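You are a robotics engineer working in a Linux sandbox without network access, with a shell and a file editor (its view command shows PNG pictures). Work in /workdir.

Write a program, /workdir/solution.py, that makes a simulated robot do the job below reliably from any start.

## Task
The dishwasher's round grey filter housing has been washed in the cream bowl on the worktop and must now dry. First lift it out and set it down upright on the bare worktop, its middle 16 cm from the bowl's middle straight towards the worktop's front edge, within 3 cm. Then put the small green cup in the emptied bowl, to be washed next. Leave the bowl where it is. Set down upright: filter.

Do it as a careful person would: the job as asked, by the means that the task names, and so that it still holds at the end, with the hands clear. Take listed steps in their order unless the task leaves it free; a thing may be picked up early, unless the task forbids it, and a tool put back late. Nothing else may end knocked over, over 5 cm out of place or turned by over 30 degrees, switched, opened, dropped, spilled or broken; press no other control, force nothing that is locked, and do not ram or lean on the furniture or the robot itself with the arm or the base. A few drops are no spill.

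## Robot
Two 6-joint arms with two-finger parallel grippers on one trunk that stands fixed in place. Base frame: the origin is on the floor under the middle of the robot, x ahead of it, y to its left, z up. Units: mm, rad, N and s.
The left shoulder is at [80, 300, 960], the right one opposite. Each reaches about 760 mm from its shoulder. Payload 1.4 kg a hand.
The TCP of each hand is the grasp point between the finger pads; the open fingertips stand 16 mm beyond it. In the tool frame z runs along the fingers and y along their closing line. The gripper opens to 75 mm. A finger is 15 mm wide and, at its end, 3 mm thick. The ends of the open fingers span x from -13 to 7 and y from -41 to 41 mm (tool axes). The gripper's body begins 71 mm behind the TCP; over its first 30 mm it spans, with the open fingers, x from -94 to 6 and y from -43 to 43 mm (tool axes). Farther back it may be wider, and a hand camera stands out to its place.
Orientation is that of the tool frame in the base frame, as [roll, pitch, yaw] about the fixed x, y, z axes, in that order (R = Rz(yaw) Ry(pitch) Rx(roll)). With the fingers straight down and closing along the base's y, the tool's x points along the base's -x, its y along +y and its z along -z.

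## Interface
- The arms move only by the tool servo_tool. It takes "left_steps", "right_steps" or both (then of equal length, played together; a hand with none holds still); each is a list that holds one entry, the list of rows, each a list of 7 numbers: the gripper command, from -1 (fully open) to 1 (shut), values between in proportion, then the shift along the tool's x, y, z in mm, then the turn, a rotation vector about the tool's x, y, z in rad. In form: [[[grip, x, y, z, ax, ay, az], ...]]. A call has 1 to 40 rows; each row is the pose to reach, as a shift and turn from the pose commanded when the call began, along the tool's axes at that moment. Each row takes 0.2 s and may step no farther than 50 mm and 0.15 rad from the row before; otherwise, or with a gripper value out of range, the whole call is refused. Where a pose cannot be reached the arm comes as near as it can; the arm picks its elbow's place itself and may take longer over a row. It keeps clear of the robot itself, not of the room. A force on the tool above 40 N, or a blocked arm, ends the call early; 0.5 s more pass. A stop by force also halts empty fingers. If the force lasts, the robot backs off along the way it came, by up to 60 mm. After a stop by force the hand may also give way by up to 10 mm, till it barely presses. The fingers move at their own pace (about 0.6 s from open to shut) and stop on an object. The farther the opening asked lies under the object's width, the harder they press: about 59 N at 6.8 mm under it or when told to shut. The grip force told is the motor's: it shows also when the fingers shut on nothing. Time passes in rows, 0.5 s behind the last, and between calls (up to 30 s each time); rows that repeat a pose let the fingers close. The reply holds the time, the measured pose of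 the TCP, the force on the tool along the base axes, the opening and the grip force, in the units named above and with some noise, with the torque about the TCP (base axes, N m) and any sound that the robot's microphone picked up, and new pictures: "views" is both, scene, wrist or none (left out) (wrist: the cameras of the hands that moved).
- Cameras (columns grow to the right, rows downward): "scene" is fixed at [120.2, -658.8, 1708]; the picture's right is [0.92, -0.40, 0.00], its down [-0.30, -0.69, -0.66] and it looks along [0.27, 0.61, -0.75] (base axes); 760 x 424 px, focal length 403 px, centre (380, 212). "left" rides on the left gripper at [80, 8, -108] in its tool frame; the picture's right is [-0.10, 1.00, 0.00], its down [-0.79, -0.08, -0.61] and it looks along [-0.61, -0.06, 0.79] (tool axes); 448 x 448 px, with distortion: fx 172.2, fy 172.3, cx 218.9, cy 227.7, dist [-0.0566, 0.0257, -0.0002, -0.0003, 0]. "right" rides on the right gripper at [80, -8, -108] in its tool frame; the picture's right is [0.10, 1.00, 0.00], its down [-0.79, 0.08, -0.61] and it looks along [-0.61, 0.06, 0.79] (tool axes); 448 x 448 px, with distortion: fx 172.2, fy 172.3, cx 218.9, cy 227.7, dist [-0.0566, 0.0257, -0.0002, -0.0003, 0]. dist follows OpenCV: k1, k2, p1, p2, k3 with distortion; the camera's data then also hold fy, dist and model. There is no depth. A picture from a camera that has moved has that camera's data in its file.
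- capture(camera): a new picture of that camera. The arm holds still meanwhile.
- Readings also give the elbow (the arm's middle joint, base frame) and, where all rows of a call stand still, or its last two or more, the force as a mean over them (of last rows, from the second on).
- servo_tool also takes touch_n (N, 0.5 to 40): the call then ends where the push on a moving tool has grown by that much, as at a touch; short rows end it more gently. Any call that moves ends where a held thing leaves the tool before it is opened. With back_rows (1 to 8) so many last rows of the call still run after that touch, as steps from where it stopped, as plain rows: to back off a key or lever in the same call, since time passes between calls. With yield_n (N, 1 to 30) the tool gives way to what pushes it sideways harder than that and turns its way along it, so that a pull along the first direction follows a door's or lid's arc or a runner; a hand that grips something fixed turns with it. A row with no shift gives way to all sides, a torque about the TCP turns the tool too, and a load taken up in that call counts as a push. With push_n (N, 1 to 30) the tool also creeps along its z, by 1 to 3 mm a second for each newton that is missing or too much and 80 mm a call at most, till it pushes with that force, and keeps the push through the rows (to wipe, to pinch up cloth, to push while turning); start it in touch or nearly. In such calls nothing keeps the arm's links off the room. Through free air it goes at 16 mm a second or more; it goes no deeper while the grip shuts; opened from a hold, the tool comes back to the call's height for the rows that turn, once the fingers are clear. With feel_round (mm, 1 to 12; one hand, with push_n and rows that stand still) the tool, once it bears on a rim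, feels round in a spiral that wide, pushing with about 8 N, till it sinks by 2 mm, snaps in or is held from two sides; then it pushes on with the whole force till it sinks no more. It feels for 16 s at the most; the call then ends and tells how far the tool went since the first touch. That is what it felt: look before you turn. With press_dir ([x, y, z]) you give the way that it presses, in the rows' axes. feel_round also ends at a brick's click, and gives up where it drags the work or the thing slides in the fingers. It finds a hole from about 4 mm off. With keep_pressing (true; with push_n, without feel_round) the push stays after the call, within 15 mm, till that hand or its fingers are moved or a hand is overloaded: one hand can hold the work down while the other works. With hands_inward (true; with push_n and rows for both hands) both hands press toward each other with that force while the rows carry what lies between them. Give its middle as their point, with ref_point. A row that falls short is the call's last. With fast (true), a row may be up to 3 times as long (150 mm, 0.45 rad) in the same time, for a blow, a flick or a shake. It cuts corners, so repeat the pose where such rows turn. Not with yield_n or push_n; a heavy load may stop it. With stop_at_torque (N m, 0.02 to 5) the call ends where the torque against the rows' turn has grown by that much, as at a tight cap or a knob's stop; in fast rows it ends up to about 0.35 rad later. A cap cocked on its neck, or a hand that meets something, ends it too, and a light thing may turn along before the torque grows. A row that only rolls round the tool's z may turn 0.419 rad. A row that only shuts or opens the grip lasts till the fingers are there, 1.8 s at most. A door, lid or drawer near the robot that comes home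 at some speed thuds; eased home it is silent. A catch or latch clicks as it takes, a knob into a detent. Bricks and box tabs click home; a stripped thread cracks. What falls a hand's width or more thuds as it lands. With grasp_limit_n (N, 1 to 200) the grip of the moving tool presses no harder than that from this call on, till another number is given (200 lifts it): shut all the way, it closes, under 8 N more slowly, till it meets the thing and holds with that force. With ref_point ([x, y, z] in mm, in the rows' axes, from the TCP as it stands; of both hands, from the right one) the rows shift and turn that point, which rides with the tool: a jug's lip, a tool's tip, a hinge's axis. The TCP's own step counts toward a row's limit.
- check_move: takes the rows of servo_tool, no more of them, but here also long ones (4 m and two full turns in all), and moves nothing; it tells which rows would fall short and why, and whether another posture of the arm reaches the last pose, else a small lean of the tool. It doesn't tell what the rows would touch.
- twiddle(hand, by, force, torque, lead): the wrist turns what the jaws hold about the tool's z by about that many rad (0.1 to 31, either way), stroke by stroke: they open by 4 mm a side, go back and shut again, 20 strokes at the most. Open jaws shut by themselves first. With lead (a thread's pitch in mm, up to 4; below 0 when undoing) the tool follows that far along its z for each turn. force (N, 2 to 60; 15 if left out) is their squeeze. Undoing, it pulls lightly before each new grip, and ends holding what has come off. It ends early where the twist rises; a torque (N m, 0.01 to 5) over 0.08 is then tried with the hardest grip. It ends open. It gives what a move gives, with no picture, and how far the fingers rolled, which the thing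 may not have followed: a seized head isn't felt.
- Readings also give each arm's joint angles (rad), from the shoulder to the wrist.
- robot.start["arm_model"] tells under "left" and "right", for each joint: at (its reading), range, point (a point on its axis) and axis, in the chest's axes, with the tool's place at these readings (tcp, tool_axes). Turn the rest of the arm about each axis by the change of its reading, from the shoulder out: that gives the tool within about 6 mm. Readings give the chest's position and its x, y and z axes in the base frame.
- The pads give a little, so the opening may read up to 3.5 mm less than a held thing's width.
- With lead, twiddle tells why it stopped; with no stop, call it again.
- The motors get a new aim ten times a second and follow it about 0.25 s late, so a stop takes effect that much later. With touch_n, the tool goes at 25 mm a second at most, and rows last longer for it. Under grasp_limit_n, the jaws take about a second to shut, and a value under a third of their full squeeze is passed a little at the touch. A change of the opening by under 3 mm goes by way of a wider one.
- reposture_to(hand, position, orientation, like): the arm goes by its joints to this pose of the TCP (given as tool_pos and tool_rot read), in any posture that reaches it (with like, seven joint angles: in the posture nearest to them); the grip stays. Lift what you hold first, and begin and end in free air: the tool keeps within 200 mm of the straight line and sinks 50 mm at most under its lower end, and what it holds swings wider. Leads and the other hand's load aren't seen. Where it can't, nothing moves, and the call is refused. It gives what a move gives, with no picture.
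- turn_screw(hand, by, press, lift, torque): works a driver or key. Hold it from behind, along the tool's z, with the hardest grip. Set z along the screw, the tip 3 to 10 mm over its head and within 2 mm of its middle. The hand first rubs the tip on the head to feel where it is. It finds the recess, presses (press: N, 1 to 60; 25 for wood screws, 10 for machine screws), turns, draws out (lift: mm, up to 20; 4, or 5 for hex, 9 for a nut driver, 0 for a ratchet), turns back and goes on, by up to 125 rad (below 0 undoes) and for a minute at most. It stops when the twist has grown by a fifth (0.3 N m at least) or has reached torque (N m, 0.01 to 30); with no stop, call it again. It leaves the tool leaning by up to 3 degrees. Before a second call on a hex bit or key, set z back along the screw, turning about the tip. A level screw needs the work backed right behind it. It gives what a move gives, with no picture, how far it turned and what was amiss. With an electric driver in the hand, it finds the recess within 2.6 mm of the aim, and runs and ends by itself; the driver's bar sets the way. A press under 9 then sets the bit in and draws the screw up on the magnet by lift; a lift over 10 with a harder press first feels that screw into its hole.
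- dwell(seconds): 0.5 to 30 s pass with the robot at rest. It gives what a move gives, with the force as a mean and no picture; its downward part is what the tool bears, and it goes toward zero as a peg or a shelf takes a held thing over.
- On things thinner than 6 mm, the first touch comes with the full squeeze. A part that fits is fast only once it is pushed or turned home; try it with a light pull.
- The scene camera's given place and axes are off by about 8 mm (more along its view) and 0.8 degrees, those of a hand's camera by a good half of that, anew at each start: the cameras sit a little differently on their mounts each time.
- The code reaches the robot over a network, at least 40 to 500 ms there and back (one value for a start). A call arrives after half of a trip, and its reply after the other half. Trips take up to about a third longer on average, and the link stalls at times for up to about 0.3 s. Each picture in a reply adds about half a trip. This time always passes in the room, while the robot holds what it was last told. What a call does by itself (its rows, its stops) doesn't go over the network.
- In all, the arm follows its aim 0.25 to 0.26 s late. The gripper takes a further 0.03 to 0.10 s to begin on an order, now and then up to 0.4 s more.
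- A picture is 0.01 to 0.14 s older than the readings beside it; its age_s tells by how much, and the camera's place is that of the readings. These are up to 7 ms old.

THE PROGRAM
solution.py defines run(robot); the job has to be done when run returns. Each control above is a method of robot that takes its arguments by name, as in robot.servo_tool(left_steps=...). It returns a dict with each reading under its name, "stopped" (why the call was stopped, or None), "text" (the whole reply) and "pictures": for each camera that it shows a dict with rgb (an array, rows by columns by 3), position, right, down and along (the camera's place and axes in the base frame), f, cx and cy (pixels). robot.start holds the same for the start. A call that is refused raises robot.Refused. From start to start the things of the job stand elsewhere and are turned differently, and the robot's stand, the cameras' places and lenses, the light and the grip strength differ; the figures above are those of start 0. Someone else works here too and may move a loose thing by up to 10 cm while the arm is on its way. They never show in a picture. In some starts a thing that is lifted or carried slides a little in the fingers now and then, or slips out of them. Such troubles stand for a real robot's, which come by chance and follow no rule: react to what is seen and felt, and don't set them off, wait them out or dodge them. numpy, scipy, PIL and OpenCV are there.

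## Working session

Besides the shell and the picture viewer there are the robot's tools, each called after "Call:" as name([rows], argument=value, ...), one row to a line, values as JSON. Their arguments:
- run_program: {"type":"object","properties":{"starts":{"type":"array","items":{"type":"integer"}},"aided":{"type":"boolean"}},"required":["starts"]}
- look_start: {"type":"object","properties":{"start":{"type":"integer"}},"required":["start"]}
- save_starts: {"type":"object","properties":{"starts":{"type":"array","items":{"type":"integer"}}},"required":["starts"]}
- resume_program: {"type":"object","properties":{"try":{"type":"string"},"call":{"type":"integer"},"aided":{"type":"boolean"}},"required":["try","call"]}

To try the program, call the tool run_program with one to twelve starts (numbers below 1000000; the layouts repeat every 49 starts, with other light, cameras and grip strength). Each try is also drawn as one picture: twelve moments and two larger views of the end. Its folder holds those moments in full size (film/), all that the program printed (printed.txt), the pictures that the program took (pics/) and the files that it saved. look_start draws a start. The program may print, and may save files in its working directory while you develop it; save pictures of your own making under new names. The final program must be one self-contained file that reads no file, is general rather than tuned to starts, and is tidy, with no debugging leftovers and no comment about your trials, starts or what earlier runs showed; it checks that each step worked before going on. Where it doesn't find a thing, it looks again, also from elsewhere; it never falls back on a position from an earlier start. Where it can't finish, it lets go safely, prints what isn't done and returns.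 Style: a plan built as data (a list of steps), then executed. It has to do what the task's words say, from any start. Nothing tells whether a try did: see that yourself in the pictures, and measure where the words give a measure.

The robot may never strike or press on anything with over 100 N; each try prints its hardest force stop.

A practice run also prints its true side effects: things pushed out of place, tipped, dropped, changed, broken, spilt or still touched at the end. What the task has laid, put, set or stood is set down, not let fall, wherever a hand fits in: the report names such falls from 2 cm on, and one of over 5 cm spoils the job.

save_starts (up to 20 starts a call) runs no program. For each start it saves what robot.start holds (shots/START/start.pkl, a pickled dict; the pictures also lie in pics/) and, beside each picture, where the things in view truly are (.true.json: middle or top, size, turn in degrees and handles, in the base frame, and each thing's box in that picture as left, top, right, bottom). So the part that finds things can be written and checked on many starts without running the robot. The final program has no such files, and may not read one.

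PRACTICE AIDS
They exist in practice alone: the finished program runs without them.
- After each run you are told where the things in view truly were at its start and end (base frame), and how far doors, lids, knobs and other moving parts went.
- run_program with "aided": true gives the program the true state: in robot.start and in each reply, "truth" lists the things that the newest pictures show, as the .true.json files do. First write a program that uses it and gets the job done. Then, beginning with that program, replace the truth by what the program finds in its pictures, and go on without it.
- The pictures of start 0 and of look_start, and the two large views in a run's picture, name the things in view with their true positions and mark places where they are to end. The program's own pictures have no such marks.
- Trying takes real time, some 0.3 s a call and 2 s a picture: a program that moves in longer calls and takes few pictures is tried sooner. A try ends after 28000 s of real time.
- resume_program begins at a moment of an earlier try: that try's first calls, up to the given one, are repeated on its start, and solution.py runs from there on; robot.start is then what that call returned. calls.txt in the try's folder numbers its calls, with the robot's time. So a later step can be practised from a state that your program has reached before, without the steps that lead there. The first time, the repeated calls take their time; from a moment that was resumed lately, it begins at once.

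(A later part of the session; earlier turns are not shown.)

View /workdir/view/z.png

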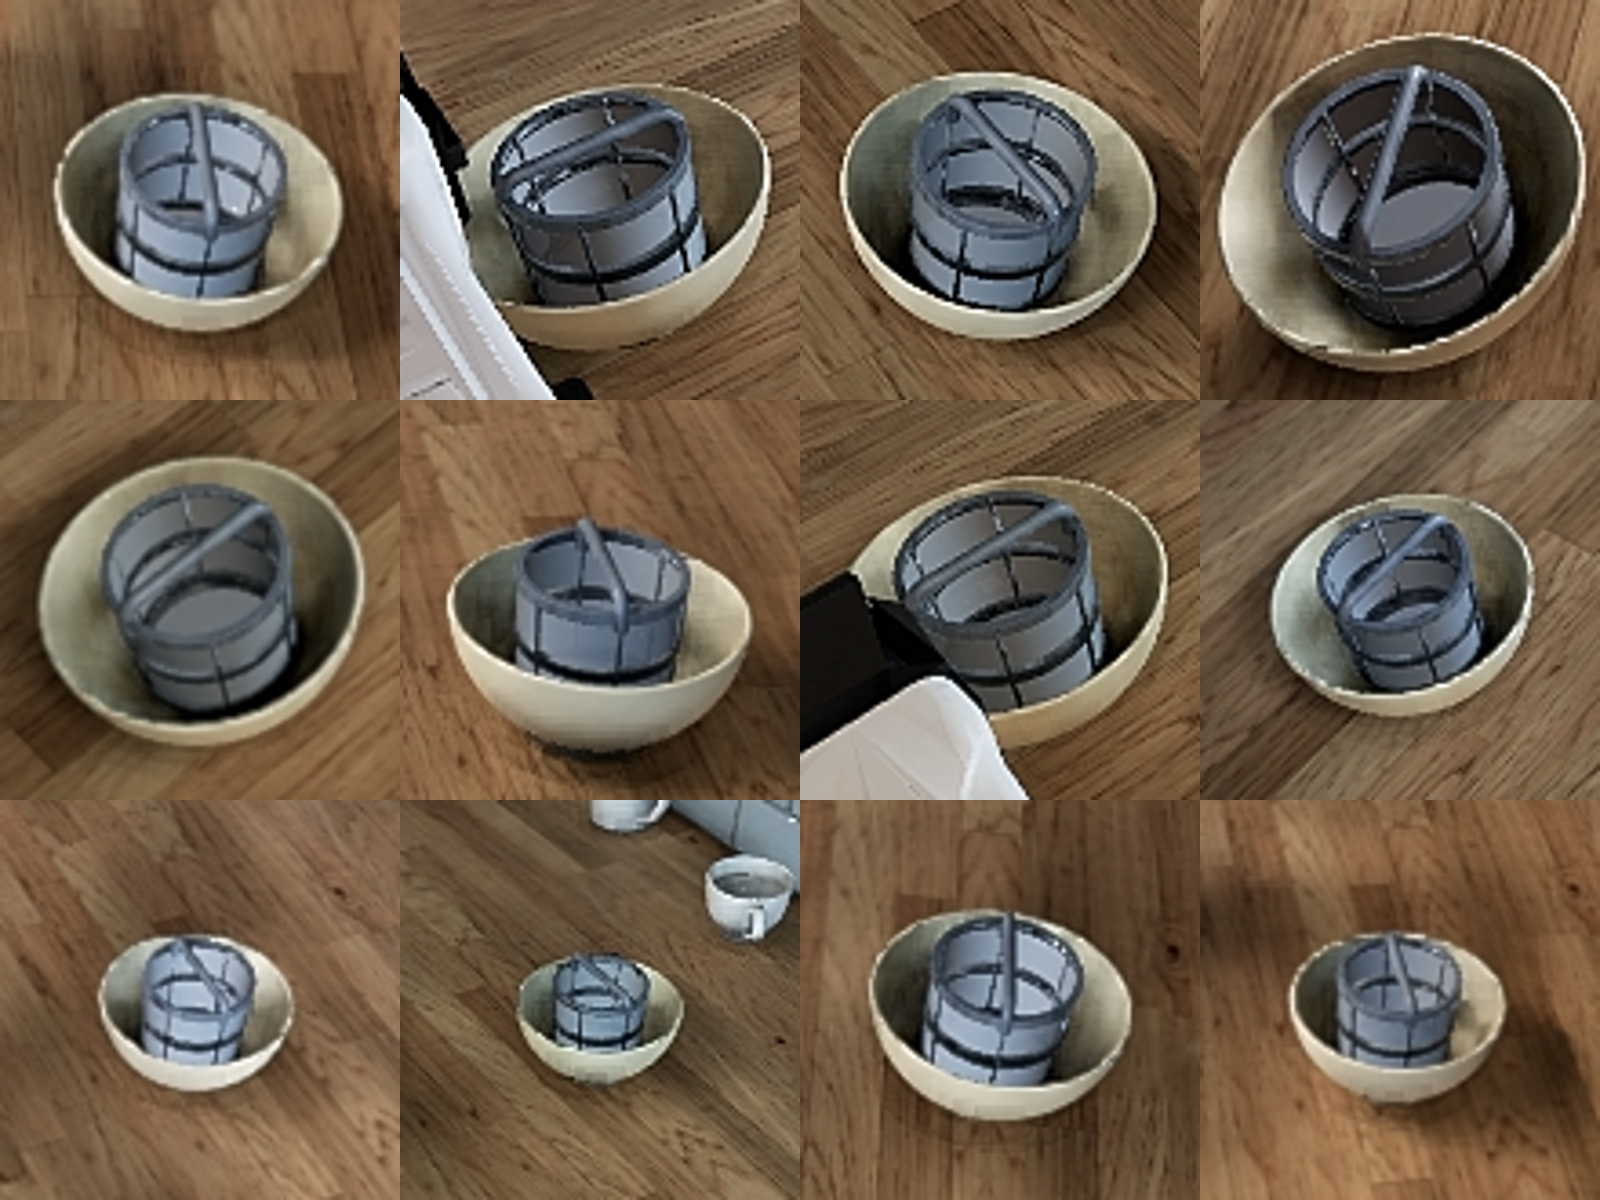

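```bash
cd /workdir; cat > kin.py <<'E'
import numpy as np, pickle, json
from scipy.spatial.transform import Rotation as Rot
def rot(axis,a):
    x,y,z=axis; K=np.array([[0,-z,y],[z,0,-x],[-y,x,0]])
    return np.eye(3)+np.sin(a)*K+(1-np.cos(a))*K@K
class Kin:
    def __init__(s,start,side):
        m=start['arm_model'][side]; idx=[0,1,3,4,5,6]
        s.at=np.array(m['at'])[idx]; s.rng=np.array(m['range'])[idx]
        o=np.array([0,0,960.])
        s.pt=np.array(m['point'])[idx]+o; a=np.array(m['axis'])[idx]; s.ax=a/np.linalg.norm(a,axis=1)[:,None]
        s.tcp=np.array(m['tcp'])+o; s.R0=Rot.from_matrix(np.array(m['tool_axes']).T).as_matrix()
    def fk(s,q):
        R=np.eye(3);t=np.zeros(3);P=[];A=[]
        for i in range(6):
            P.append(R@s.pt[i]+t);A.append(R@s.ax[i])
            Q=rot(s.ax[i],q[i]-s.at[i]); t=t+R@(s.pt[i]-Q@s.pt[i]); R=R@Q
        return R@s.tcp+t,R@s.R0,np.array(P),np.array(A)
    def ik(s,p,R,q=None):
        q=(s.at if q is None else q).copy()
        lo,hi=s.rng[:,0].copy(),s.rng[:,1].copy(); lo[2]=0.3
        for it in range(60):
            t,Q,P,A=s.fk(q)
            e=np.r_[p-t,200*Rot.from_matrix(R@Q.T).as_rotvec()]
            if np.linalg.norm(e)<0.3: return q
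            J=np.r_[np.cross(A,t-P).T,200*A.T]
            d=J.T@np.linalg.solve(J@J.T+100*np.eye(6),e)
            d*=min(1,0.4/np.abs(d).max()); q=np.clip(q+d,lo,hi)
        return None
def tool(az,tilt,roll=0):
    R=np.diag([-1.,1,-1])
    return rot([0,0,1],az)@rot([0,1,0],-tilt)@R@rot([0,0,1],roll)
def truth(s):
    T={}
    for c in ['left','right','scene']:
        for t in json.load(open(f'/workdir/shots/{s}/pics/000_{c}.true.json'))['things']: T[t['name']]=t
    return T
def start(s): return pickle.load(open(f'/workdir/shots/{s}/start.pkl','rb'))
E
cat > study.py <<'E'
from kin import *
d=start(0); K={s:Kin(d,s) for s in ['left','right']}
r=np.radians
def mint(k,p,f):
    for t in range(0,86,5):
        q=k.ik(np.array(p,float),f(r(t)))
        if q is not None and q[2]>0.5: return t
    return -1
print('min tilt for the bar at z=1005 : roll90 variants (+,-), then level closing at az -90,-75,-60,-45,-30, 45')
for s in [1,0,3,24,4,7,14,9,33,39,2,19]:
    T=truth(s);b=T['dishwasher filter']['centre'];p=[b[0],b[1],1005];k=K['left']
    print(s,b[:2],[mint(k,p,lambda t:tool(0,t,ro)) for ro in(r(90),r(-90))],
      [[mint(k,p,lambda t:tool(0,t)@rot([0,0,1],ro)@rot([0,1,0],be)) for be in (r(-20),r(20))] for ro in(r(90),r(-90))],
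      [mint(k,p,lambda t:tool(r(a),t)) for a in(-90,-75,-60,-45,-30,45)])
print('min tilt for the cup in the bowl z=962: az -75..60 left; right az 15..60; cup pick left / right')
for s in [1,0,3,24,4,7,14,9,33,39,2,19,32,16,12]:
    T=truth(s);b=T['dishwasher filter']['centre'];p=[b[0],b[1],965];c=T['used espresso cup']['centre'];c=[c[0],c[1],955]
    print(s,b[:2],[mint(K['left'],p,lambda t:tool(r(a),t)) for a in(-75,-60,-45,-30,-15,0,15,30,45,60)],[mint(K['right'],p,lambda t:tool(r(a),t)) for a in(30,45,60)],c[:2],
     mint(K['left'],c,lambda t:tool(np.arctan2(c[1]-300,c[0]-60),t)),mint(K['right'],c,lambda t:tool(np.arctan2(c[1]+300,c[0]-60),t)))
E
python3 study.py
python3 - <<'E'
from PIL import Image
import os
os.chdir('/workdir')
W=Image.new('RGB',(1600,1000))
W.paste(Image.open('shots/7/pics/000_scene.png').crop((400,60,560,220)).resize((500,500),Image.BICUBIC),(0,0))
W.paste(Image.open('shots/6/pics/000_scene.png').crop((210,130,370,290)).resize((500,500),Image.BICUBIC),(500,0))
W.paste(Image.open('shots/3/pics/000_scene.png').crop((530,90,690,250)).resize((500,500),Image.BICUBIC),(1000,0))
W.paste(Image.open('shots/9/pics/000_scene.png').crop((215,70,375,230)).resize((500,500),Image.BICUBIC),(0,500))
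W.paste(Image.open('shots/1/pics/000_left.png').resize((500,500),Image.BICUBIC),(500,500))
W.paste(Image.open('shots/1/pics/000_right.png').resize((500,500),Image.BICUBIC),(1000,500))
W.point(lambda v:int(255*(v/255)**0.55)).save('view/z.png')
E
```

```text
min tilt for the bar at z=1005 : roll90 variants (+,-), then level closing at az -90,-75,-60,-45,-30, 45
1 [546.0, 150.0] [20, 15] [[15, 30], [20, 10]] [-1, 40, 35, 30, 30, 45]
0 [585.0, 50.0] [40, 30] [[30, 55], [55, 20]] [75, 55, 50, 45, 40, -1]
3 [620.0, 159.0] [35, 30] [[30, 45], [35, 25]] [-1, 70, 55, 45, 40, 65]
24 [620.0, -36.0] [65, 45] [[50, -1], [70, 40]] [85, 70, 65, 60, 55, -1]
4 [670.0, 137.0] [45, 40] [[40, 60], [45, 40]] [-1, 80, 65, 60, 55, 80]
7 [670.0, 127.0] [50, 40] [[40, 60], [45, 40]] [-1, 80, 65, 60, 55, 85]
14 [683.0, 150.0] [50, 45] [[45, 60], [50, 40]] [-1, 85, 70, 60, 55, 85]
9 [699.0, 250.0] [45, 45] [[45, 55], [45, 45]] [-1, -1, 80, 65, 60, 75]
33 [711.0, 250.0] [50, 45] [[45, 55], [50, 50]] [-1, -1, 85, 70, 60, 75]
39 [711.0, 350.0] [45, 50] [[50, 50], [45, 55]] [-1, -1, -1, 75, 65, 70]
2 [670.0, 235.0] [40, 40] [[40, 45], [40, 40]] [-1, -1, 70, 60, 50, 65]
19 [620.0, 38.0] [50, 40] [[40, 65], [55, 30]] [85, 70, 55, 50, 50, -1]
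min tilt for the cup in the bowl z=962: az -75..60 left; right az 15..60; cup pick left / right
1 [546.0, 150.0] [30, 25, 25, 20, 20, 25, 25, 25, 35, -1] [55, 55, 55] [533.0, -144.0] 50 20
0 [585.0, 50.0] [50, 45, 40, 40, 40, 40, 45, 55, 85, -1] [50, 50, 50] [550.0, -202.0] 65 20
3 [620.0, 159.0] [60, 45, 40, 40, 35, 40, 40, 45, 60, -1] [75, 70, 75] [400.0, -200.0] 40 0
24 [620.0, -36.0] [70, 60, 55, 55, 55, 60, 70, 85, -1, -1] [45, 50, 50] [558.0, -208.0] 65 20
4 [670.0, 137.0] [80, 60, 55, 50, 50, 50, 55, 60, 80, -1] [80, 85, -1] [489.0, -232.0] 60 5
7 [670.0, 127.0] [80, 60, 55, 50, 50, 50, 55, 65, 80, -1] [80, 80, -1] [418.0, -191.0] 40 0
14 [683.0, 150.0] [85, 65, 55, 50, 50, 50, 55, 65, 80, -1] [-1, -1, -1] [478.0, -234.0] 60 5
9 [699.0, 250.0] [-1, 75, 60, 55, 50, 50, 55, 60, 70, 85] [-1, -1, -1] [491.0, -46.0] 30 20
33 [711.0, 250.0] [-1, 80, 65, 55, 55, 55, 55, 60, 75, -1] [-1, -1, -1] [538.0, -197.0] 60 15
39 [711.0, 350.0] [-1, -1, 75, 60, 55, 55, 55, 55, 65, 80] [-1, -1, -1] [574.0, 81.0] 30 50
2 [670.0, 235.0] [85, 65, 55, 45, 45, 45, 45, 50, 60, 85] [-1, -1, -1] [507.0, -15.0] 30 25
19 [620.0, 38.0] [65, 50, 45, 45, 45, 50, 55, 70, -1, -1] [55, 55, 60] [439.0, -165.0] 40 0
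32 [670.0, 138.0] [80, 60, 55, 50, 50, 50, 55, 60, 80, -1] [80, 85, -1] [502.0, -314.0] 85 5
16 [620.0, 90.0] [60, 50, 45, 40, 40, 45, 45, 55, 80, -1] [60, 60, 65] [512.0, -320.0] -1 10
12 [620.0, 51.0] [60, 50, 45, 45, 45, 45, 55, 65, 85, -1] [55, 55, 60] [420.0, -289.0] 60 0
```

View /workdir/view/z.png

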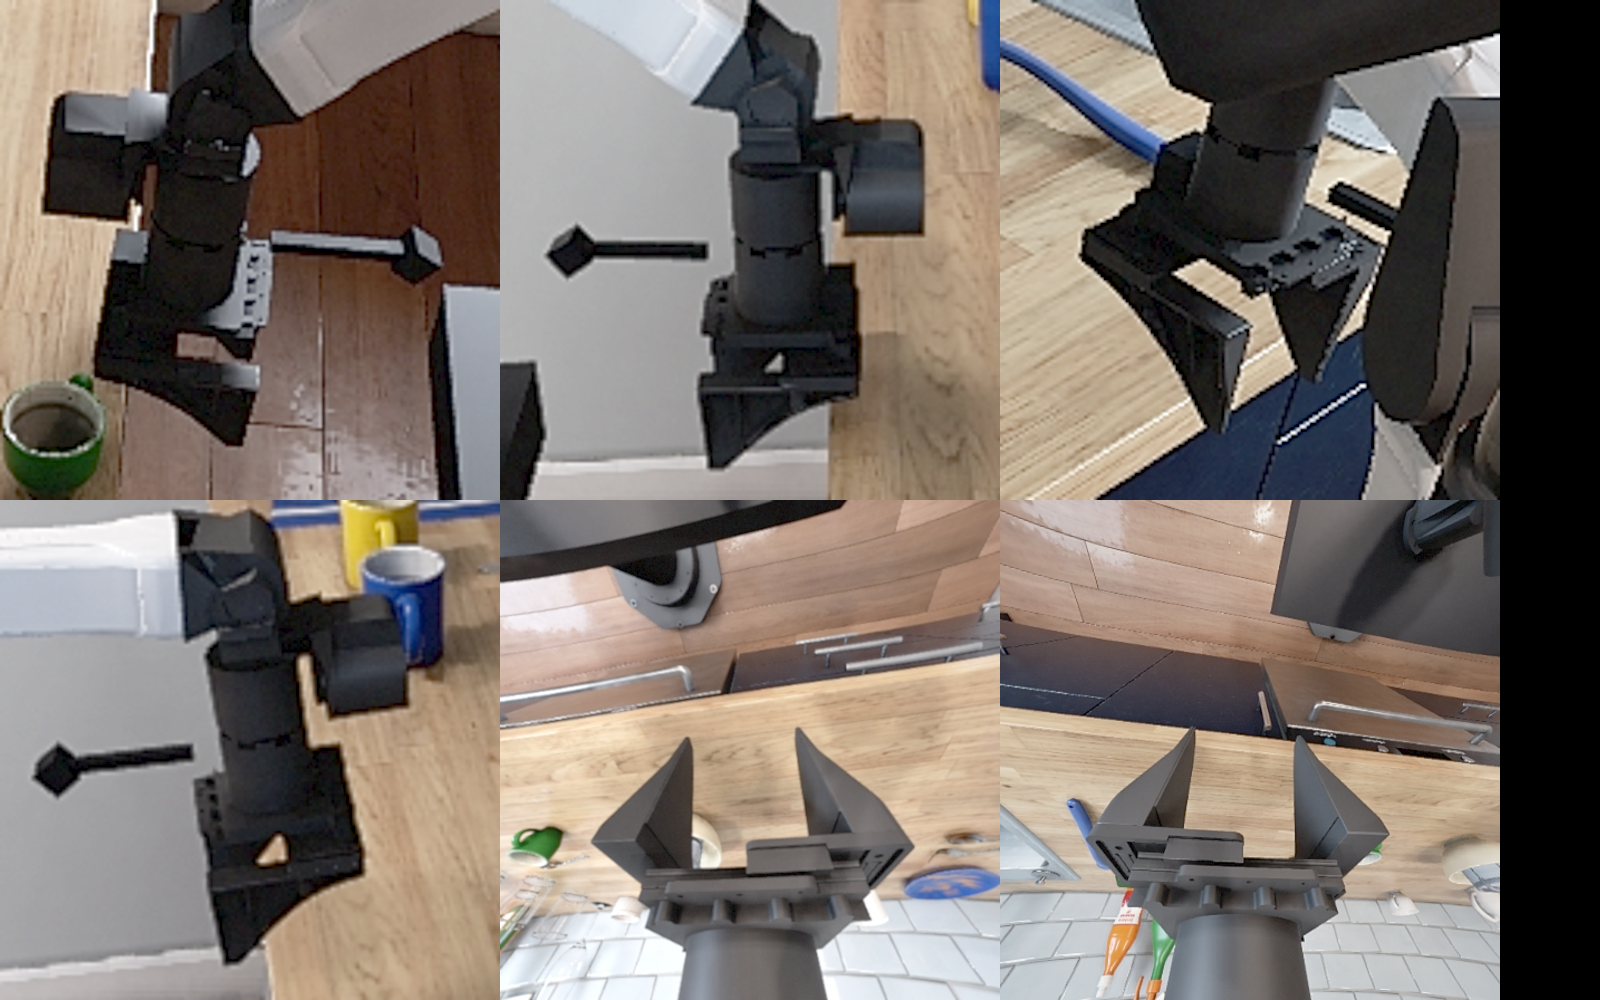

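```bash
cd /workdir; cat > solution.py <<'E'
import numpy as np, pickle
from scipy.spatial.transform import Rotation as Rot
np.set_printoptions(precision=1,suppress=True,linewidth=200)
r=np.radians
def rot(axis,a): return Rot.from_rotvec(np.array(axis,float)*a).as_matrix()
def tool(az,tilt,roll=0): return rot([0,0,1],az)@rot([0,1,0],-tilt)@np.diag([-1.,1,-1])@rot([0,0,1],roll)
LOG=[]
class Arm:
    def __init__(s,robot,side):
        s.robot=robot;s.side=side;s.read(robot.start);s.cp,s.cR=s.p.copy(),s.R.copy();s.g=-1
    def read(s,o):
        s.o=o;s.p=np.array(o[s.side+'_tool_pos']);s.R=Rot.from_euler('xyz',o[s.side+'_tool_rot']).as_matrix()
    def go(s,p,R=None,g=None,step=30,hold=2,tag='',**kw):
        R=s.cR if R is None else R; p=np.array(p,float)
        if g is not None: s.g=g
        d=s.cR.T@(p-s.cp); w=Rot.from_matrix(s.cR.T@R).as_rotvec()
        n=int(max(1,np.ceil(np.linalg.norm(d)/step),np.ceil(np.linalg.norm(w)/0.12)))
        rows=[[float(s.g),*map(float,d*k/n),*map(float,w*k/n)] for k in list(range(1,n+1))+[n]*hold]
        o=s.robot.servo_tool(**{s.side+'_steps':[rows]},**kw); s.read(o); s.cp,s.cR=p,R
        print(tag,'t',o['clock'],'cmd',p,'err',s.p-p,np.degrees(Rot.from_matrix(s.R@R.T).as_rotvec()),'F',o[s.side+'_force'],'w',o[s.side+'_gripper_width'],o[s.side+'_grip_force'],'q',o[s.side+'_joint angles'],o['stopped'])
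        LOG.append((tag,p,R,{k:v for k,v in o.items()}))
        return o
def run(robot):
    T={t['name']:t for t in robot.start['truth']}
    b=np.array(T['dishwasher filter']['centre']);b[2]=1008
    L=Arm(robot,'left')
    L.go([330,300,1120],tag='up')
    R=tool(0,r(52),r(-90)); z=R[:,2]
    L.go([480,b[1],1110],R,tag='mid',views='both')
    L.go(b-z*90+[0,0,5],tag='pre90',views='both')
    L.go(b-z*50+[0,0,5],tag='pre50',g=-1,views='wrist')
    for i in range(2):
        L.go(L.cp+(b-z*50-L.p),tag='corr')
    for d in ([0,2,0],[0,2,0],[0,2,0],[0,-2,0],[0,-2,0],[0,-2,0],[0,0,2],[0,0,2],[0,0,2],[0,0,-2],[0,0,-2],[0,0,-2]):
        L.go(L.cp+d,tag='small')
    L.go(L.cp+(b-z*30-L.p),tag='pre30',g=0.35,views='both',step=10)
    L.go(L.cp+(b-z*30-L.p),tag='corr')
    L.go(L.cp+(b-z*15-L.p),tag='pre15',views='both',step=5)
    L.go(L.cp+(b-z*4-L.p),tag='at',views='both',step=5)
    o=L.go(L.cp,g=1,tag='close',views='both',hold=5)
    print(o['text'])
    L.go(L.cp+[-20,0,35],tag='lift',views='both',step=10)
    L.go(L.cp+[-25,0,40],tag='lift',views='both',step=10)
    L.go(L.cp+[-115,0,0],tag='carry',views='both',step=20)
    L.go(L.cp+[0,0,-70],tag='down',views='both',step=20)
    o=L.go(L.cp+[0,0,-40],tag='touch',views='both',step=4,touch_n=5)
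    print(o['text'])
    def rel(d,g,**kw):
        L.g=g; c=L.cp.copy(); return L.go(c+d,**kw)
    rel(np.zeros(3),0.35,tag='open',views='both',hold=4)
    rel(-z*60,0.35,tag='back',views='both',step=10)
    pickle.dump(LOG,open('log.pkl','wb'))
E
```

```text
(no output)
```

Call:
run_program(starts=[33], aided=true)

```text
start 33: the program ran to its end; ended at 51 s after 30 calls; force stops 0; side effects: sump/cap tipped; bowl tipped; bowl was pushed out of place; picture: runs/004_start33/film.png
truly, at the start (base frame, mm): dishwasher filter middle [711.0, 250.0, 968.0], turned -90.0 degrees; kitchen unit worktop top [689.0, 383.0, 910.0], turned -90.0 degrees; used espresso cup middle [538.0, -197.0, 938.0], turned -146.0 degrees; used cereal bowl middle [711.0, 250.0, 944.0], turned -90.0 degrees; dishwasher start button middle [349.0, -170.0, 828.0], slid to -0.0 (shut 0.0, open 3.0); dishwasher program button middle [349.0, -50.0, 828.0], slid to -0.0 (shut 0.0, open 3.0)
truly, at the end (base frame, mm): dishwasher filter middle [594.0, 254.0, 966.0], turned -96.0 degrees; used espresso cup middle [538.0, -197.0, 938.0], turned -146.0 degrees; used cereal bowl middle [649.0, 247.0, 958.0], turned -93.0 degrees; dishwasher start button middle [349.0, -170.0, 828.0], slid to -0.0 (shut 0.0, open 3.0); dishwasher program button middle [349.0, -50.0, 828.0], slid to -0.0 (shut 0.0, open 3.0); used teaspoon middle [665.0, -110.0, 917.0], turned -82.0 degrees
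truly, parts that move: dishwasher start button slides from 0 (shut) to 3 (open) mm: -0 at the start, -0 to -0 on the way, -0 at the end; dishwasher program button slides from 0 (shut) to 3 (open) mm: -0 at the start, -0 to -0 on the way, -0 at the end
joint angles: [-0.63, 0.024, 0.0, 1.583, 1.529, 1.566, -0.628]
right_elbow: [80.7, -313.6, 1222.5]
left joints allow a turn about the tool's z of: [3.665, -0.349]
chest position: [-0.1, -0.0, 959.9]
chest axes: [[1.0, 0.0, 0.0], [0.0, 1.0, 0.0], [0.0, 0.0, 1.0]]
lift t 37.5 cmd [ 708.1  248.5 1092.1] err [-20.3   2.1 -95.5] [-0.2  0.9  0.2] F [7.5, -0.3, -0.6] w 2.7 53.7 q [0.01, 0.695, 0.0, 1.18, 0.375, 1.58, 1.583] None
lift t 39.6 cmd [ 683.1  248.5 1132.1] err [-21.6   2.5 -99.7] [-0.1  1.9  0.1] F [5.7, 0.5, -1.0] w 2.7 53.9 q [0.01, 0.581, 0.0, 1.208, 0.478, 1.58, 1.581] None
carry t 42.0 cmd [ 568.1  248.5 1132.1] err [-18.2   4.2 -86. ] [ 0.1 -0.2  0.4] F [5.1, 0.2, 1.3] w 2.7 54.0 q [0.012, 0.112, 0.0, 1.813, 0.305, 1.587, 1.581] None
down t 43.9 cmd [ 568.1  248.5 1062.1] err [-22.5   2.9 -79.9] [ 0.1 -0.5  0.3] F [-0.1, 0.7, 1.1] w 3.1 54.0 q [0.016, 0.154, 0.0, 2.033, 0.038, 1.588, 1.581] None
touch t 46.1 cmd [ 568.1  248.5 1022.1] err [-15.5   2.9 -44. ] [-0.1 -3.8  0.2] F [-1.0, 0.9, -0.6] w 3.1 53.9 q [0.014, 0.173, 0.0, 2.077, -0.08, 1.585, 1.583] stopped in row 7 (left hand): the force on the tool changed by as much as was asked; the commanded pose now lies on the row's line, as far along as the tool got
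clock: 46.1
left_tool_pos: [552.6, 251.4, 978.1]
left_tool_rot: [-2.168, -0.002, -1.567]
left_force: [-1.0, 0.9, -0.6]
left_wrist_torque: [0.01, -0.08, 0.0]
left_gripper_width: 3.1
left_grip_force: 53.9
left_joint angles: [0.014, 0.173, 0.0, 2.077, -0.08, 1.585, 1.583]
left_elbow: [122.6, 300.7, 1222.4]
right_tool_pos: [238.4, -460.8, 1034.2]
right_tool_rot: [3.14, 0.007, 3.14]
right_force: [0.1, 0.6, 0.5]
right_wrist_torque: [0.0, 0.02, 0.03]
right_gripper_width: 75.1
right_grip_force: 0.0
right_joint angles: [-0.63, 0.024, 0.0, 1.583, 1.529, 1.566, -0.628]
right_elbow: [80.7, -313.6, 1222.5]
left joints allow a turn about the tool's z of: [3.665, -0.349]
chest position: [-0.1, -0.0, 959.9]
chest axes: [[1.0, 0.0, 0.0], [0.0, 1.0, 0.0], [0.0, 0.0, 1.0]]
stopped in row 7 (left hand): the force on the tool changed by as much as was asked; the commanded pose now lies on the row's line, as far along as the tool got
open t 48.1 cmd [ 568.1  248.5 1022.1] err [-15.6   3.2 -44.1] [-0.1 -3.7  0.3] F [-0.1, 0.1, -0.7] w 24.9 0.5 q [0.014, 0.173, 0.0, 2.077, -0.079, 1.585, 1.581] None
back t 50.5 cmd [ 520.9  248.5 1059. ] err [-15.1   2.6 -46.7] [ 0.  -3.6  0.1] F [3.4, 1.0, 1.0] w 24.8 0.1 q [0.017, -0.051, 0.0, 2.168, 0.054, 1.587, 1.583] None
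```

```bash
cd /workdir; ls runs/004_start33 runs/004_start33/pics | head -30; grep -E " t [0-9]" runs/004_start33/printed.txt | head -24
```

```text
runs/004_start33:
calls.txt
film
film.png
log.pkl
pics
printed.txt
solution.py

runs/004_start33/pics:
000_left.json
000_left.png
000_right.json
000_right.png
000_scene.json
000_scene.png
002_left.json
002_left.png
002_scene.json
002_scene.png
003_left.json
003_left.png
003_scene.json
003_scene.png
004_left.json
004_left.png
022_left.json
022_left.png
022_scene.json
022_scene.png
up t 0.8 cmd [ 330.  300. 1120.] err [-23.4   3.2 -86.6] [-0.  -0.   0.1] F [-3.4, 0.5, -2.6] w 75.2 0.1 q [-0.007, 0.084, 0.0, 1.524, 1.527, 1.578, -0.003] None
mid t 4.9 cmd [ 480.  250. 1110.] err [-23.6   2.9 -85.6] [-0.2  0.3 -0.1] F [3.2, 1.3, 0.7] w 75.2 0.0 q [0.01, -0.232, 0.0, 2.218, 0.253, 1.576, 1.58] None
pre90 t 7.2 cmd [ 640.1  250.  1068.4] err [-22.    1.6 -80.9] [-0.2 -0.9  0. ] F [-6.9, 0.4, -1.8] w 75.2 0.0 q [0.01, 0.405, 0.0, 1.686, 0.126, 1.576, 1.58] None
pre50 t 8.8 cmd [ 671.6  250.  1043.8] err [-22.9   1.2 -75.6] [-0.2 -1.   0. ] F [-6.0, 0.2, 0.6] w 75.2 0.1 q [0.009, 0.539, 0.0, 1.569, 0.106, 1.576, 1.58] None
corr t 10.4 cmd [ 694.5  248.8 1114.4] err [-28.    1.3 -88.4] [-0.2  0.7 -0.1] F [-7.2, 0.6, -3.3] w 75.2 0.1 q [0.01, 0.59, 0.0, 1.234, 0.424, 1.576, 1.58] None
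corr t 11.7 cmd [ 699.6  248.7 1127.1] err [-24.1   1.4 -80.1] [-0.2 -0.7 -0.1] F [-6.3, -0.3, -2.3] w 75.2 0.1 q [0.01, 0.618, 0.0, 1.126, 0.478, 1.576, 1.58] None
small t 12.9 cmd [ 699.6  250.7 1127.1] err [-24.    0.8 -80.3] [-0.2 -0.7 -0. ] F [-6.2, -0.1, -1.7] w 75.2 0.1 q [0.009, 0.618, 0.0, 1.126, 0.478, 1.576, 1.58] None
small t 14.1 cmd [ 699.6  252.7 1127.1] err [-24.   -0.2 -79.2] [-0.2 -0.7  0.1] F [-5.8, -0.4, -2.4] w 75.2 0.1 q [0.007, 0.618, 0.0, 1.122, 0.482, 1.574, 1.58] None
small t 15.3 cmd [ 699.6  254.7 1127.1] err [-23.8  -1.5 -79.2] [-0.2 -0.7  0.1] F [-3.0, -0.8, -0.3] w 75.2 0.0 q [0.005, 0.618, 0.0, 1.122, 0.482, 1.574, 1.578] None
small t 16.5 cmd [ 699.6  252.7 1127.1] err [-23.8   0.3 -79.2] [-0.2 -0.7  0.1] F [-3.3, -0.6, -0.1] w 75.2 0.0 q [0.005, 0.618, 0.0, 1.122, 0.482, 1.574, 1.578] None
small t 17.7 cmd [ 699.6  250.7 1127.1] err [-23.7   1.2 -79.1] [-0.2 -0.7 -0. ] F [-1.6, 0.3, -0.8] w 75.2 0.1 q [0.007, 0.618, 0.0, 1.122, 0.482, 1.574, 1.58] None
small t 19.0 cmd [ 699.6  248.7 1127.1] err [-24.    2.3 -79.3] [-0.2 -0.7 -0. ] F [-5.9, -0.4, -1.2] w 75.2 0.0 q [0.009, 0.618, 0.0, 1.122, 0.482, 1.576, 1.58] None
small t 20.2 cmd [ 699.6  248.7 1129.1] err [-23.9   2.3 -79.6] [-0.2 -0.7 -0. ] F [-7.0, -0.5, -2.0] w 75.2 0.2 q [0.009, 0.618, 0.0, 1.115, 0.489, 1.576, 1.58] None
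small t 21.4 cmd [ 699.6  248.7 1131.1] err [-24.1   2.3 -79.9] [-0.2 -0.8 -0. ] F [-7.6, 0.1, -2.2] w 75.2 0.0 q [0.009, 0.618, 0.0, 1.108, 0.494, 1.576, 1.58] None
small t 22.6 cmd [ 699.6  248.7 1133.1] err [-24.4   2.2 -79.2] [-0.2 -0.8 -0. ] F [-6.0, -0.1, -2.6] w 75.2 0.1 q [0.009, 0.618, 0.0, 1.1, 0.503, 1.576, 1.58] None
small t 23.8 cmd [ 699.6  248.7 1131.1] err [-24.3   2.2 -77.2] [-0.2 -0.8 -0. ] F [-3.1, 0.2, 0.8] w 75.2 0.0 q [0.009, 0.618, 0.0, 1.1, 0.503, 1.576, 1.58] None
small t 25.1 cmd [ 699.6  248.7 1129.1] err [-24.2   2.1 -75.4] [-0.2 -0.8 -0. ] F [0.3, 0.0, 1.3] w 75.2 0.0 q [0.009, 0.618, 0.0, 1.1, 0.503, 1.576, 1.58] None
small t 26.3 cmd [ 699.6  248.7 1127.1] err [-24.1   2.  -77.8] [-0.2 -0.5 -0.1] F [0.9, -0.4, 2.1] w 75.2 0.0 q [0.01, 0.621, 0.0, 1.107, 0.497, 1.576, 1.58] None
pre30 t 27.9 cmd [ 711.5  248.  1104.3] err [-25.1   2.9 -70.3] [-0.2 -1.4 -0.1] F [-4.5, 0.5, 1.2] w 24.2 0.0 q [0.009, 0.66, 0.0, 1.117, 0.433, 1.574, 1.58] None
corr t 29.2 cmd [ 712.4  247.1 1096.8] err [-22.6   3.1 -62.9] [-0.3 -2.4 -0.1] F [-0.1, 0.8, 4.5] w 24.2 0.1 q [0.01, 0.661, 0.0, 1.127, 0.403, 1.574, 1.58] None
pre15 t 31.1 cmd [ 721.8  246.9 1080.1] err [-20.3   1.5 -46.6] [-0.4 -5.  -0.2] F [-8.3, 0.8, 2.9] w 24.1 0.1 q [0.012, 0.689, 0.0, 1.121, 0.337, 1.574, 1.58] None
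at t 33.2 cmd [ 728.1  248.5 1057.1] err [-13.8   0.3 -49.2] [-0.6 -5.5 -0.4] F [0.1, 0.5, 3.3] w 24.4 0.9 q [0.01, 0.752, 0.0, 1.124, 0.262, 1.567, 1.581] None
close t 35.3 cmd [ 728.1  248.5 1057.1] err [-19.7   1.1 -65.1] [-0.4 -2.6 -0. ] F [-1.9, 0.1, 2.0] w 2.7 53.9 q [0.01, 0.756, 0.0, 1.138, 0.295, 1.576, 1.583] None
lift t 37.5 cmd [ 708.1  248.5 1092.1] err [-20.3   2.1 -95.5] [-0.2  0.9  0.2] F [7.5, -0.3, -0.6] w 2.7 53.7 q [0.01, 0.695, 0.0, 1.18, 0.375, 1.58, 1.583] None
```

View /workdir/runs/004_start33/film.png

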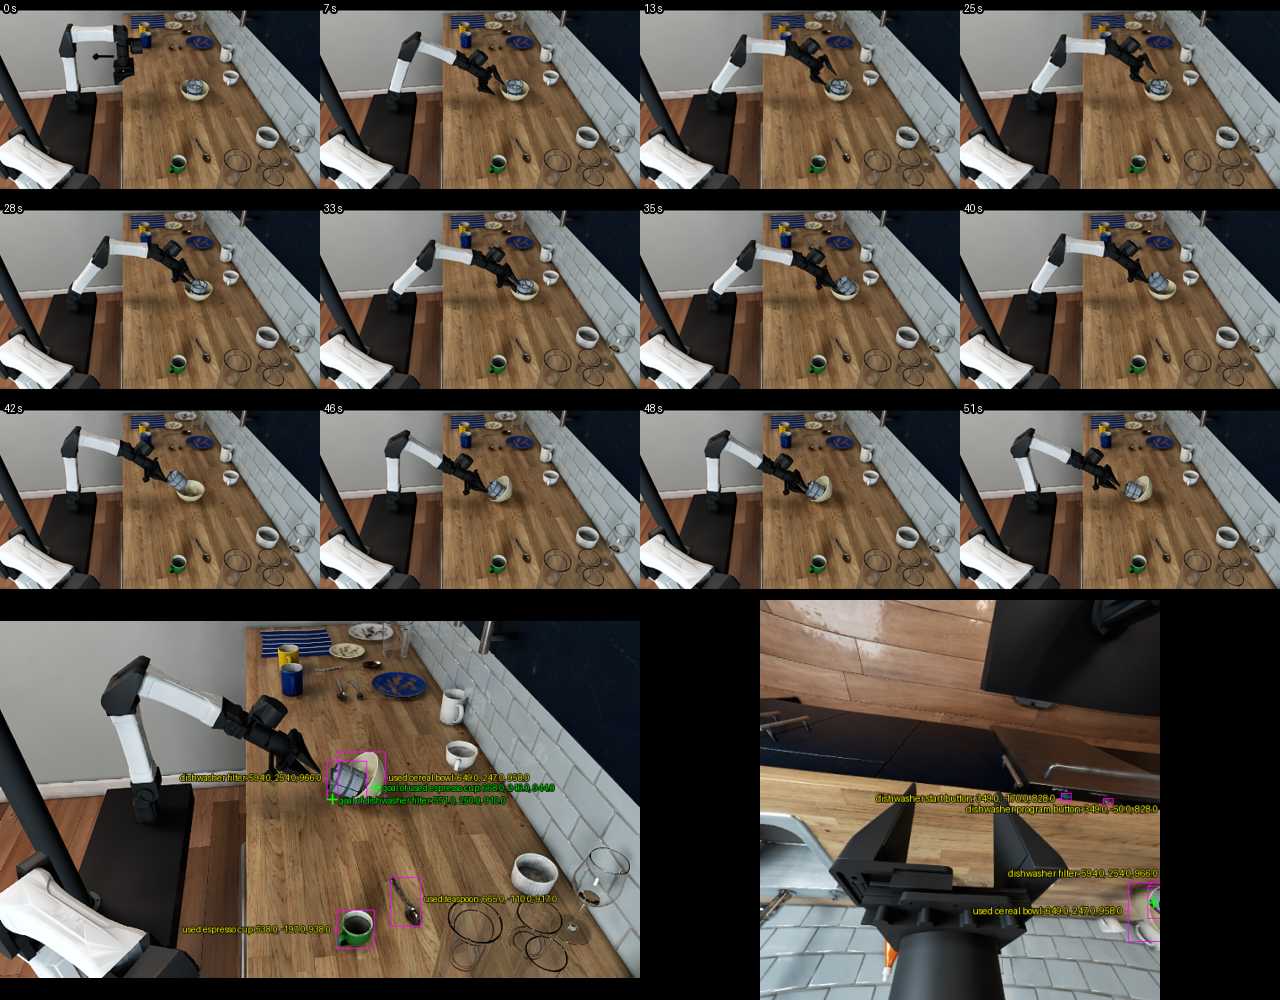

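```bash
cd /workdir; python3 - <<'E'
import pickle
L=pickle.load(open('runs/004_start33/log.pkl','rb'))
print(list(L[0][3].keys()))
for i,(tag,p,R,o) in enumerate(L):
    extra=[l for l in o['text'].split('\n') if not l.startswith(('left_','right_','chest','clock','left joints'))]
    if extra: print(i,tag,extra)
from PIL import Image
W=Image.new('RGB',(448*3,448*2))
k=0
for tag,p,R,o in L:
    if 'left' in o['pictures'] and k<6:
        W.paste(Image.fromarray(o['pictures']['left']['rgb']),((k%3)*448,(k//3)*448));k+=1
W.save('view/z.png')
E
head -5 runs/004_start33/calls.txt | cut -c1-300
```

```text
['stopped', 'text', 'clock', 'left_tool_pos', 'left_tool_rot', 'left_force', 'left_wrist_torque', 'left_gripper_width', 'left_grip_force', 'left_joint angles', 'left_elbow', 'left hand out of reach, approached as far as the arm can', 'right_tool_pos', 'right_tool_rot', 'right_force', 'right_wrist_torque', 'right_gripper_width', 'right_grip_force', 'right_joint angles', 'right_elbow', "left joints allow a turn about the tool's z of", 'chest position', 'chest axes', 'truth', 'pictures']
0 up ['left hand out of reach, approached as far as the arm can: row 1 (row 1: joint 4 at its end (1 is at the shoulder); short by 28.0 mm and 0.0 rad)']
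27 touch ["stopped in row 7 (left hand): the force on the tool changed by as much as was asked; the commanded pose now lies on the row's line, as far along as the tool got"]
1 0.8 s servo_tool
2 4.9 s servo_tool
3 7.2 s servo_tool
4 8.8 s servo_tool
5 10.4 s servo_tool
```

View /workdir/view/z.png

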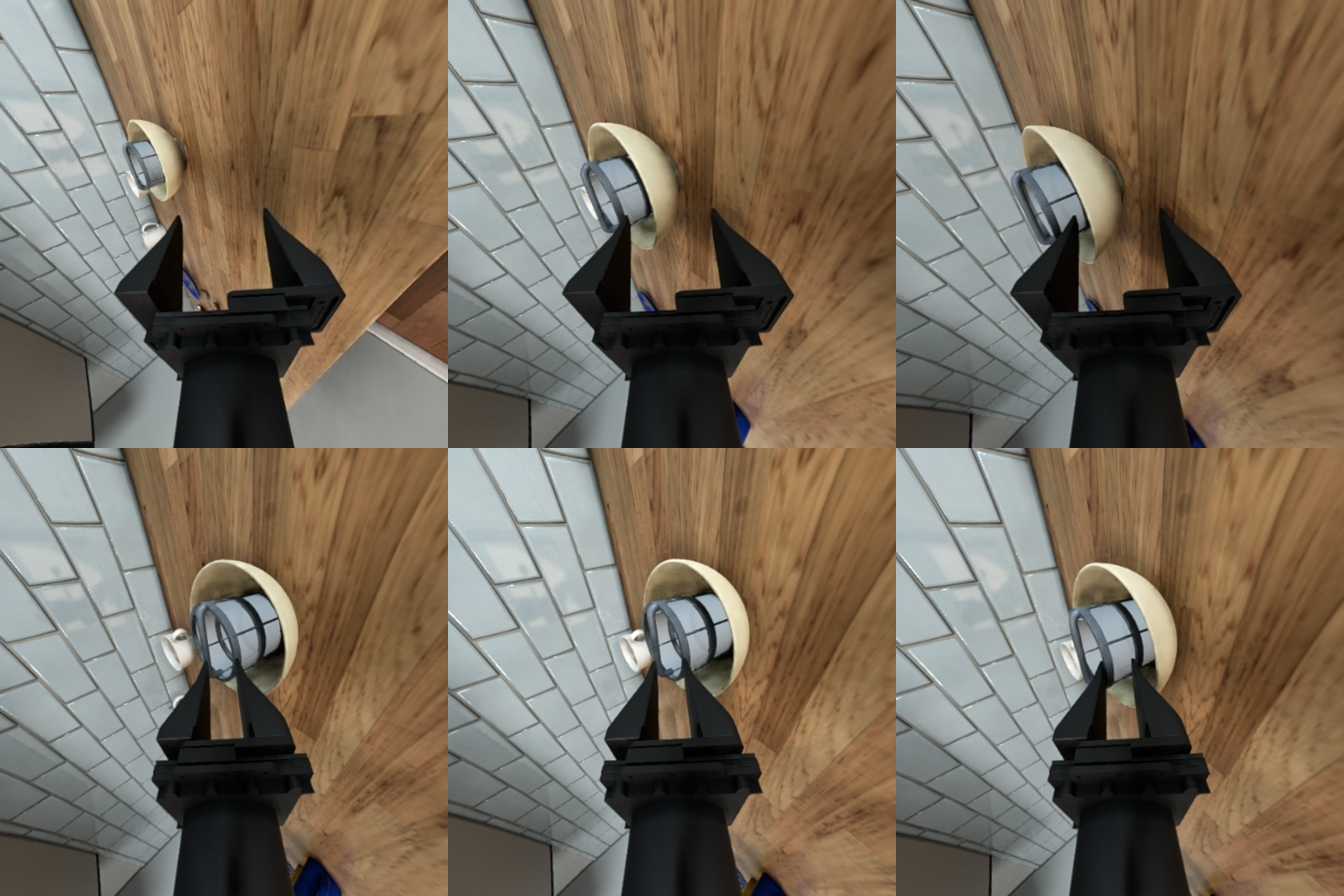

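```bash
cd /workdir; cat > solution.py <<'E'
import numpy as np, pickle
from scipy.spatial.transform import Rotation as Rot
np.set_printoptions(precision=1,suppress=True,linewidth=200)
r=np.radians
def rot(axis,a):
    x,y,z=axis; K=np.array([[0,-z,y],[z,0,-x],[-y,x,0]])
    return np.eye(3)+np.sin(a)*K+(1-np.cos(a))*K@K
def tool(az,tilt,roll=0): return rot([0,0,1],az)@rot([0,1,0],-tilt)@np.diag([-1.,1,-1])@rot([0,0,1],roll)
LOG=[];idx=[0,1,3,4,5,6]
class Arm:
    def __init__(s,robot,side):
        m=robot.start['arm_model'][side]
        s.at=np.array(m['at'])[idx]; s.rng=np.array(m['range'])[idx]
        o=np.array([0,0,960.])
        s.pt=np.array(m['point'])[idx]+o; a=np.array(m['axis'])[idx]; s.ax=a/np.linalg.norm(a,axis=1)[:,None]
        s.tcp=np.array(m['tcp'])+o; s.R0=Rot.from_matrix(np.array(m['tool_axes']).T).as_matrix()
        s.robot=robot;s.side=side;s.read(robot.start);s.cp,s.cR=s.p.copy(),s.R.copy();s.g=-1;s.cq=s.q.copy()
    def fk(s,q):
        R=np.eye(3);t=np.zeros(3);P=[];A=[]
        for i in range(6):
            P.append(R@s.pt[i]+t);A.append(R@s.ax[i])
            Q=rot(s.ax[i],q[i]-s.at[i]); t=t+R@(s.pt[i]-Q@s.pt[i]); R=R@Q
        return R@s.tcp+t,R@s.R0,np.array(P),np.array(A)
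    def ik(s,p,R,q=None):
        q=(s.at if q is None else q).copy()
        lo,hi=s.rng[:,0]+.03,s.rng[:,1]-.03; lo[2]=0.4
        for it in range(80):
            t,Q,P,A=s.fk(q)
            e=np.r_[p-t,200*Rot.from_matrix(R@Q.T).as_rotvec()]
            if np.linalg.norm(e)<0.05: return q
            J=np.r_[np.cross(A,t-P).T,200*A.T]
            d=J.T@np.linalg.solve(J@J.T+50*np.eye(6),e)
            d*=min(1,0.4/np.abs(d).max()); q=np.clip(q+d,lo,hi)
        return None
    def read(s,o):
        s.o=o;s.p=np.array(o[s.side+'_tool_pos']);s.R=Rot.from_euler('xyz',o[s.side+'_tool_rot']).as_matrix();s.q=np.array(o[s.side+'_joint angles'])[idx]
    def log(s,tag,o):
        s.read(o)
        extra=[l for l in o['text'].split('\n') if not l.startswith(('left_','right_','chest','clock','left joints','right joints'))]
        print(s.side[0],tag,'t',o['clock'],'cmd',s.cp,'err',s.p-s.cp,'lag',1000*(s.cq-s.q),'fk',s.fk(s.q)[0]-s.p,o[s.side+'_force'],extra)
        LOG.append((s.side,tag,s.cp,s.cR,s.cq,dict(o)))
    def rep(s,p,R):
        o=s.robot.reposture_to(hand=s.side,position=list(map(float,p)),orientation=list(map(float,Rot.from_matrix(R).as_euler('xyz'))))
        s.cp,s.cR=np.array(p,float),R; s.cq=s.ik(s.cp,R,s.q); s.log('rep',o)
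    def goq(s,q,g=None,hold=2,tag='',**kw):
        if g is not None: s.g=g
        p,R=s.fk(q)[:2]
        n=int(max(1,np.ceil(np.linalg.norm(p-s.cp)/30),np.ceil(np.abs(q-s.cq).max()/0.1),np.ceil(Rot.from_matrix(s.cR.T@R).magnitude()/0.1)))
        rows=[]
        for k in list(range(1,n+1))+[n]*hold:
            a,B=s.fk(s.cq+(q-s.cq)*k/n)[:2]
            rows.append([float(s.g),*map(float,s.cR.T@(a-s.cp)),*map(float,Rot.from_matrix(s.cR.T@B).as_rotvec())])
        o=s.robot.servo_tool(**{s.side+'_steps':[rows]},**kw); s.cp,s.cR,s.cq=p,R,q; s.log(tag,o)
    def go(s,p,R,**kw):
        q=s.ik(np.array(p,float),R,s.cq)
        if q is None: print('no ik',p); return
        s.goq(q,**kw)
def run(robot):
    T={t['name']:t for t in robot.start['truth']}
    b=np.array(T['dishwasher filter']['centre']);b[2]=1008
    c=np.array(T['used espresso cup']['centre']);c[2]=955
    L=Arm(robot,'left');Rr=Arm(robot,'right')
    for A,y in((L,300),(Rr,-300)):
        A.rep([300,y,1090],tool(0,r(30)))
    L.go([380,300,1130],tool(0,r(40)),tag='up',views='wrist')
    for t,ro,az,be in((55,-90,0,0),(50,-90,0,20),(55,0,-30,0),(55,0,20,0),(40,0,-10,0)):
        R=tool(r(az),r(t),r(ro))@rot([0,1,0],r(be)); z=R[:,2]
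        for d in (140,100,60):
            L.go(b-z*d+[0,0,35],R,tag=f'bowl{t},{ro},{az},{d}',views='wrist')
        if ro==-90 and be==0:
            q0=L.cq.copy()
            for j in range(6):
                for sg in (1,-1):
                    q=q0.copy(); q[j]+=sg*0.04; L.goq(q,tag=f'j{j}{sg}')
            L.goq(q0,tag='back')
        L.go(b-z*140+[0,0,45],R,tag='out')
    az=np.arctan2(c[1]-300,c[0]-60)
    L.go([380,200,1130],tool(az/2,r(50)),tag='mid')
    R=tool(az,r(55));z=R[:,2]
    for d in (160,120,80):
        L.go(c-z*d+[0,0,30],R,tag=f'cup{d}',views='wrist')
    L.go(c-z*160+[0,0,50],R,tag='out')
    L.go([330,300,1110],tool(0,r(30)),tag='home')
    az=np.arctan2(c[1]+300,c[0]-60)
    for t,da in((25,0),(25,50),(45,-30)):
        R=tool(az+r(da),r(t));z=R[:,2]
        for d in (130,90,50):
            Rr.go(c-z*d+[0,0,25],R,tag=f'cup{t},{da},{d}',views='wrist')
        Rr.go(c-z*130+[0,0,25],R,tag='out')
    pickle.dump(LOG,open('log.pkl','wb'))
E
```

```text
(no output)
```

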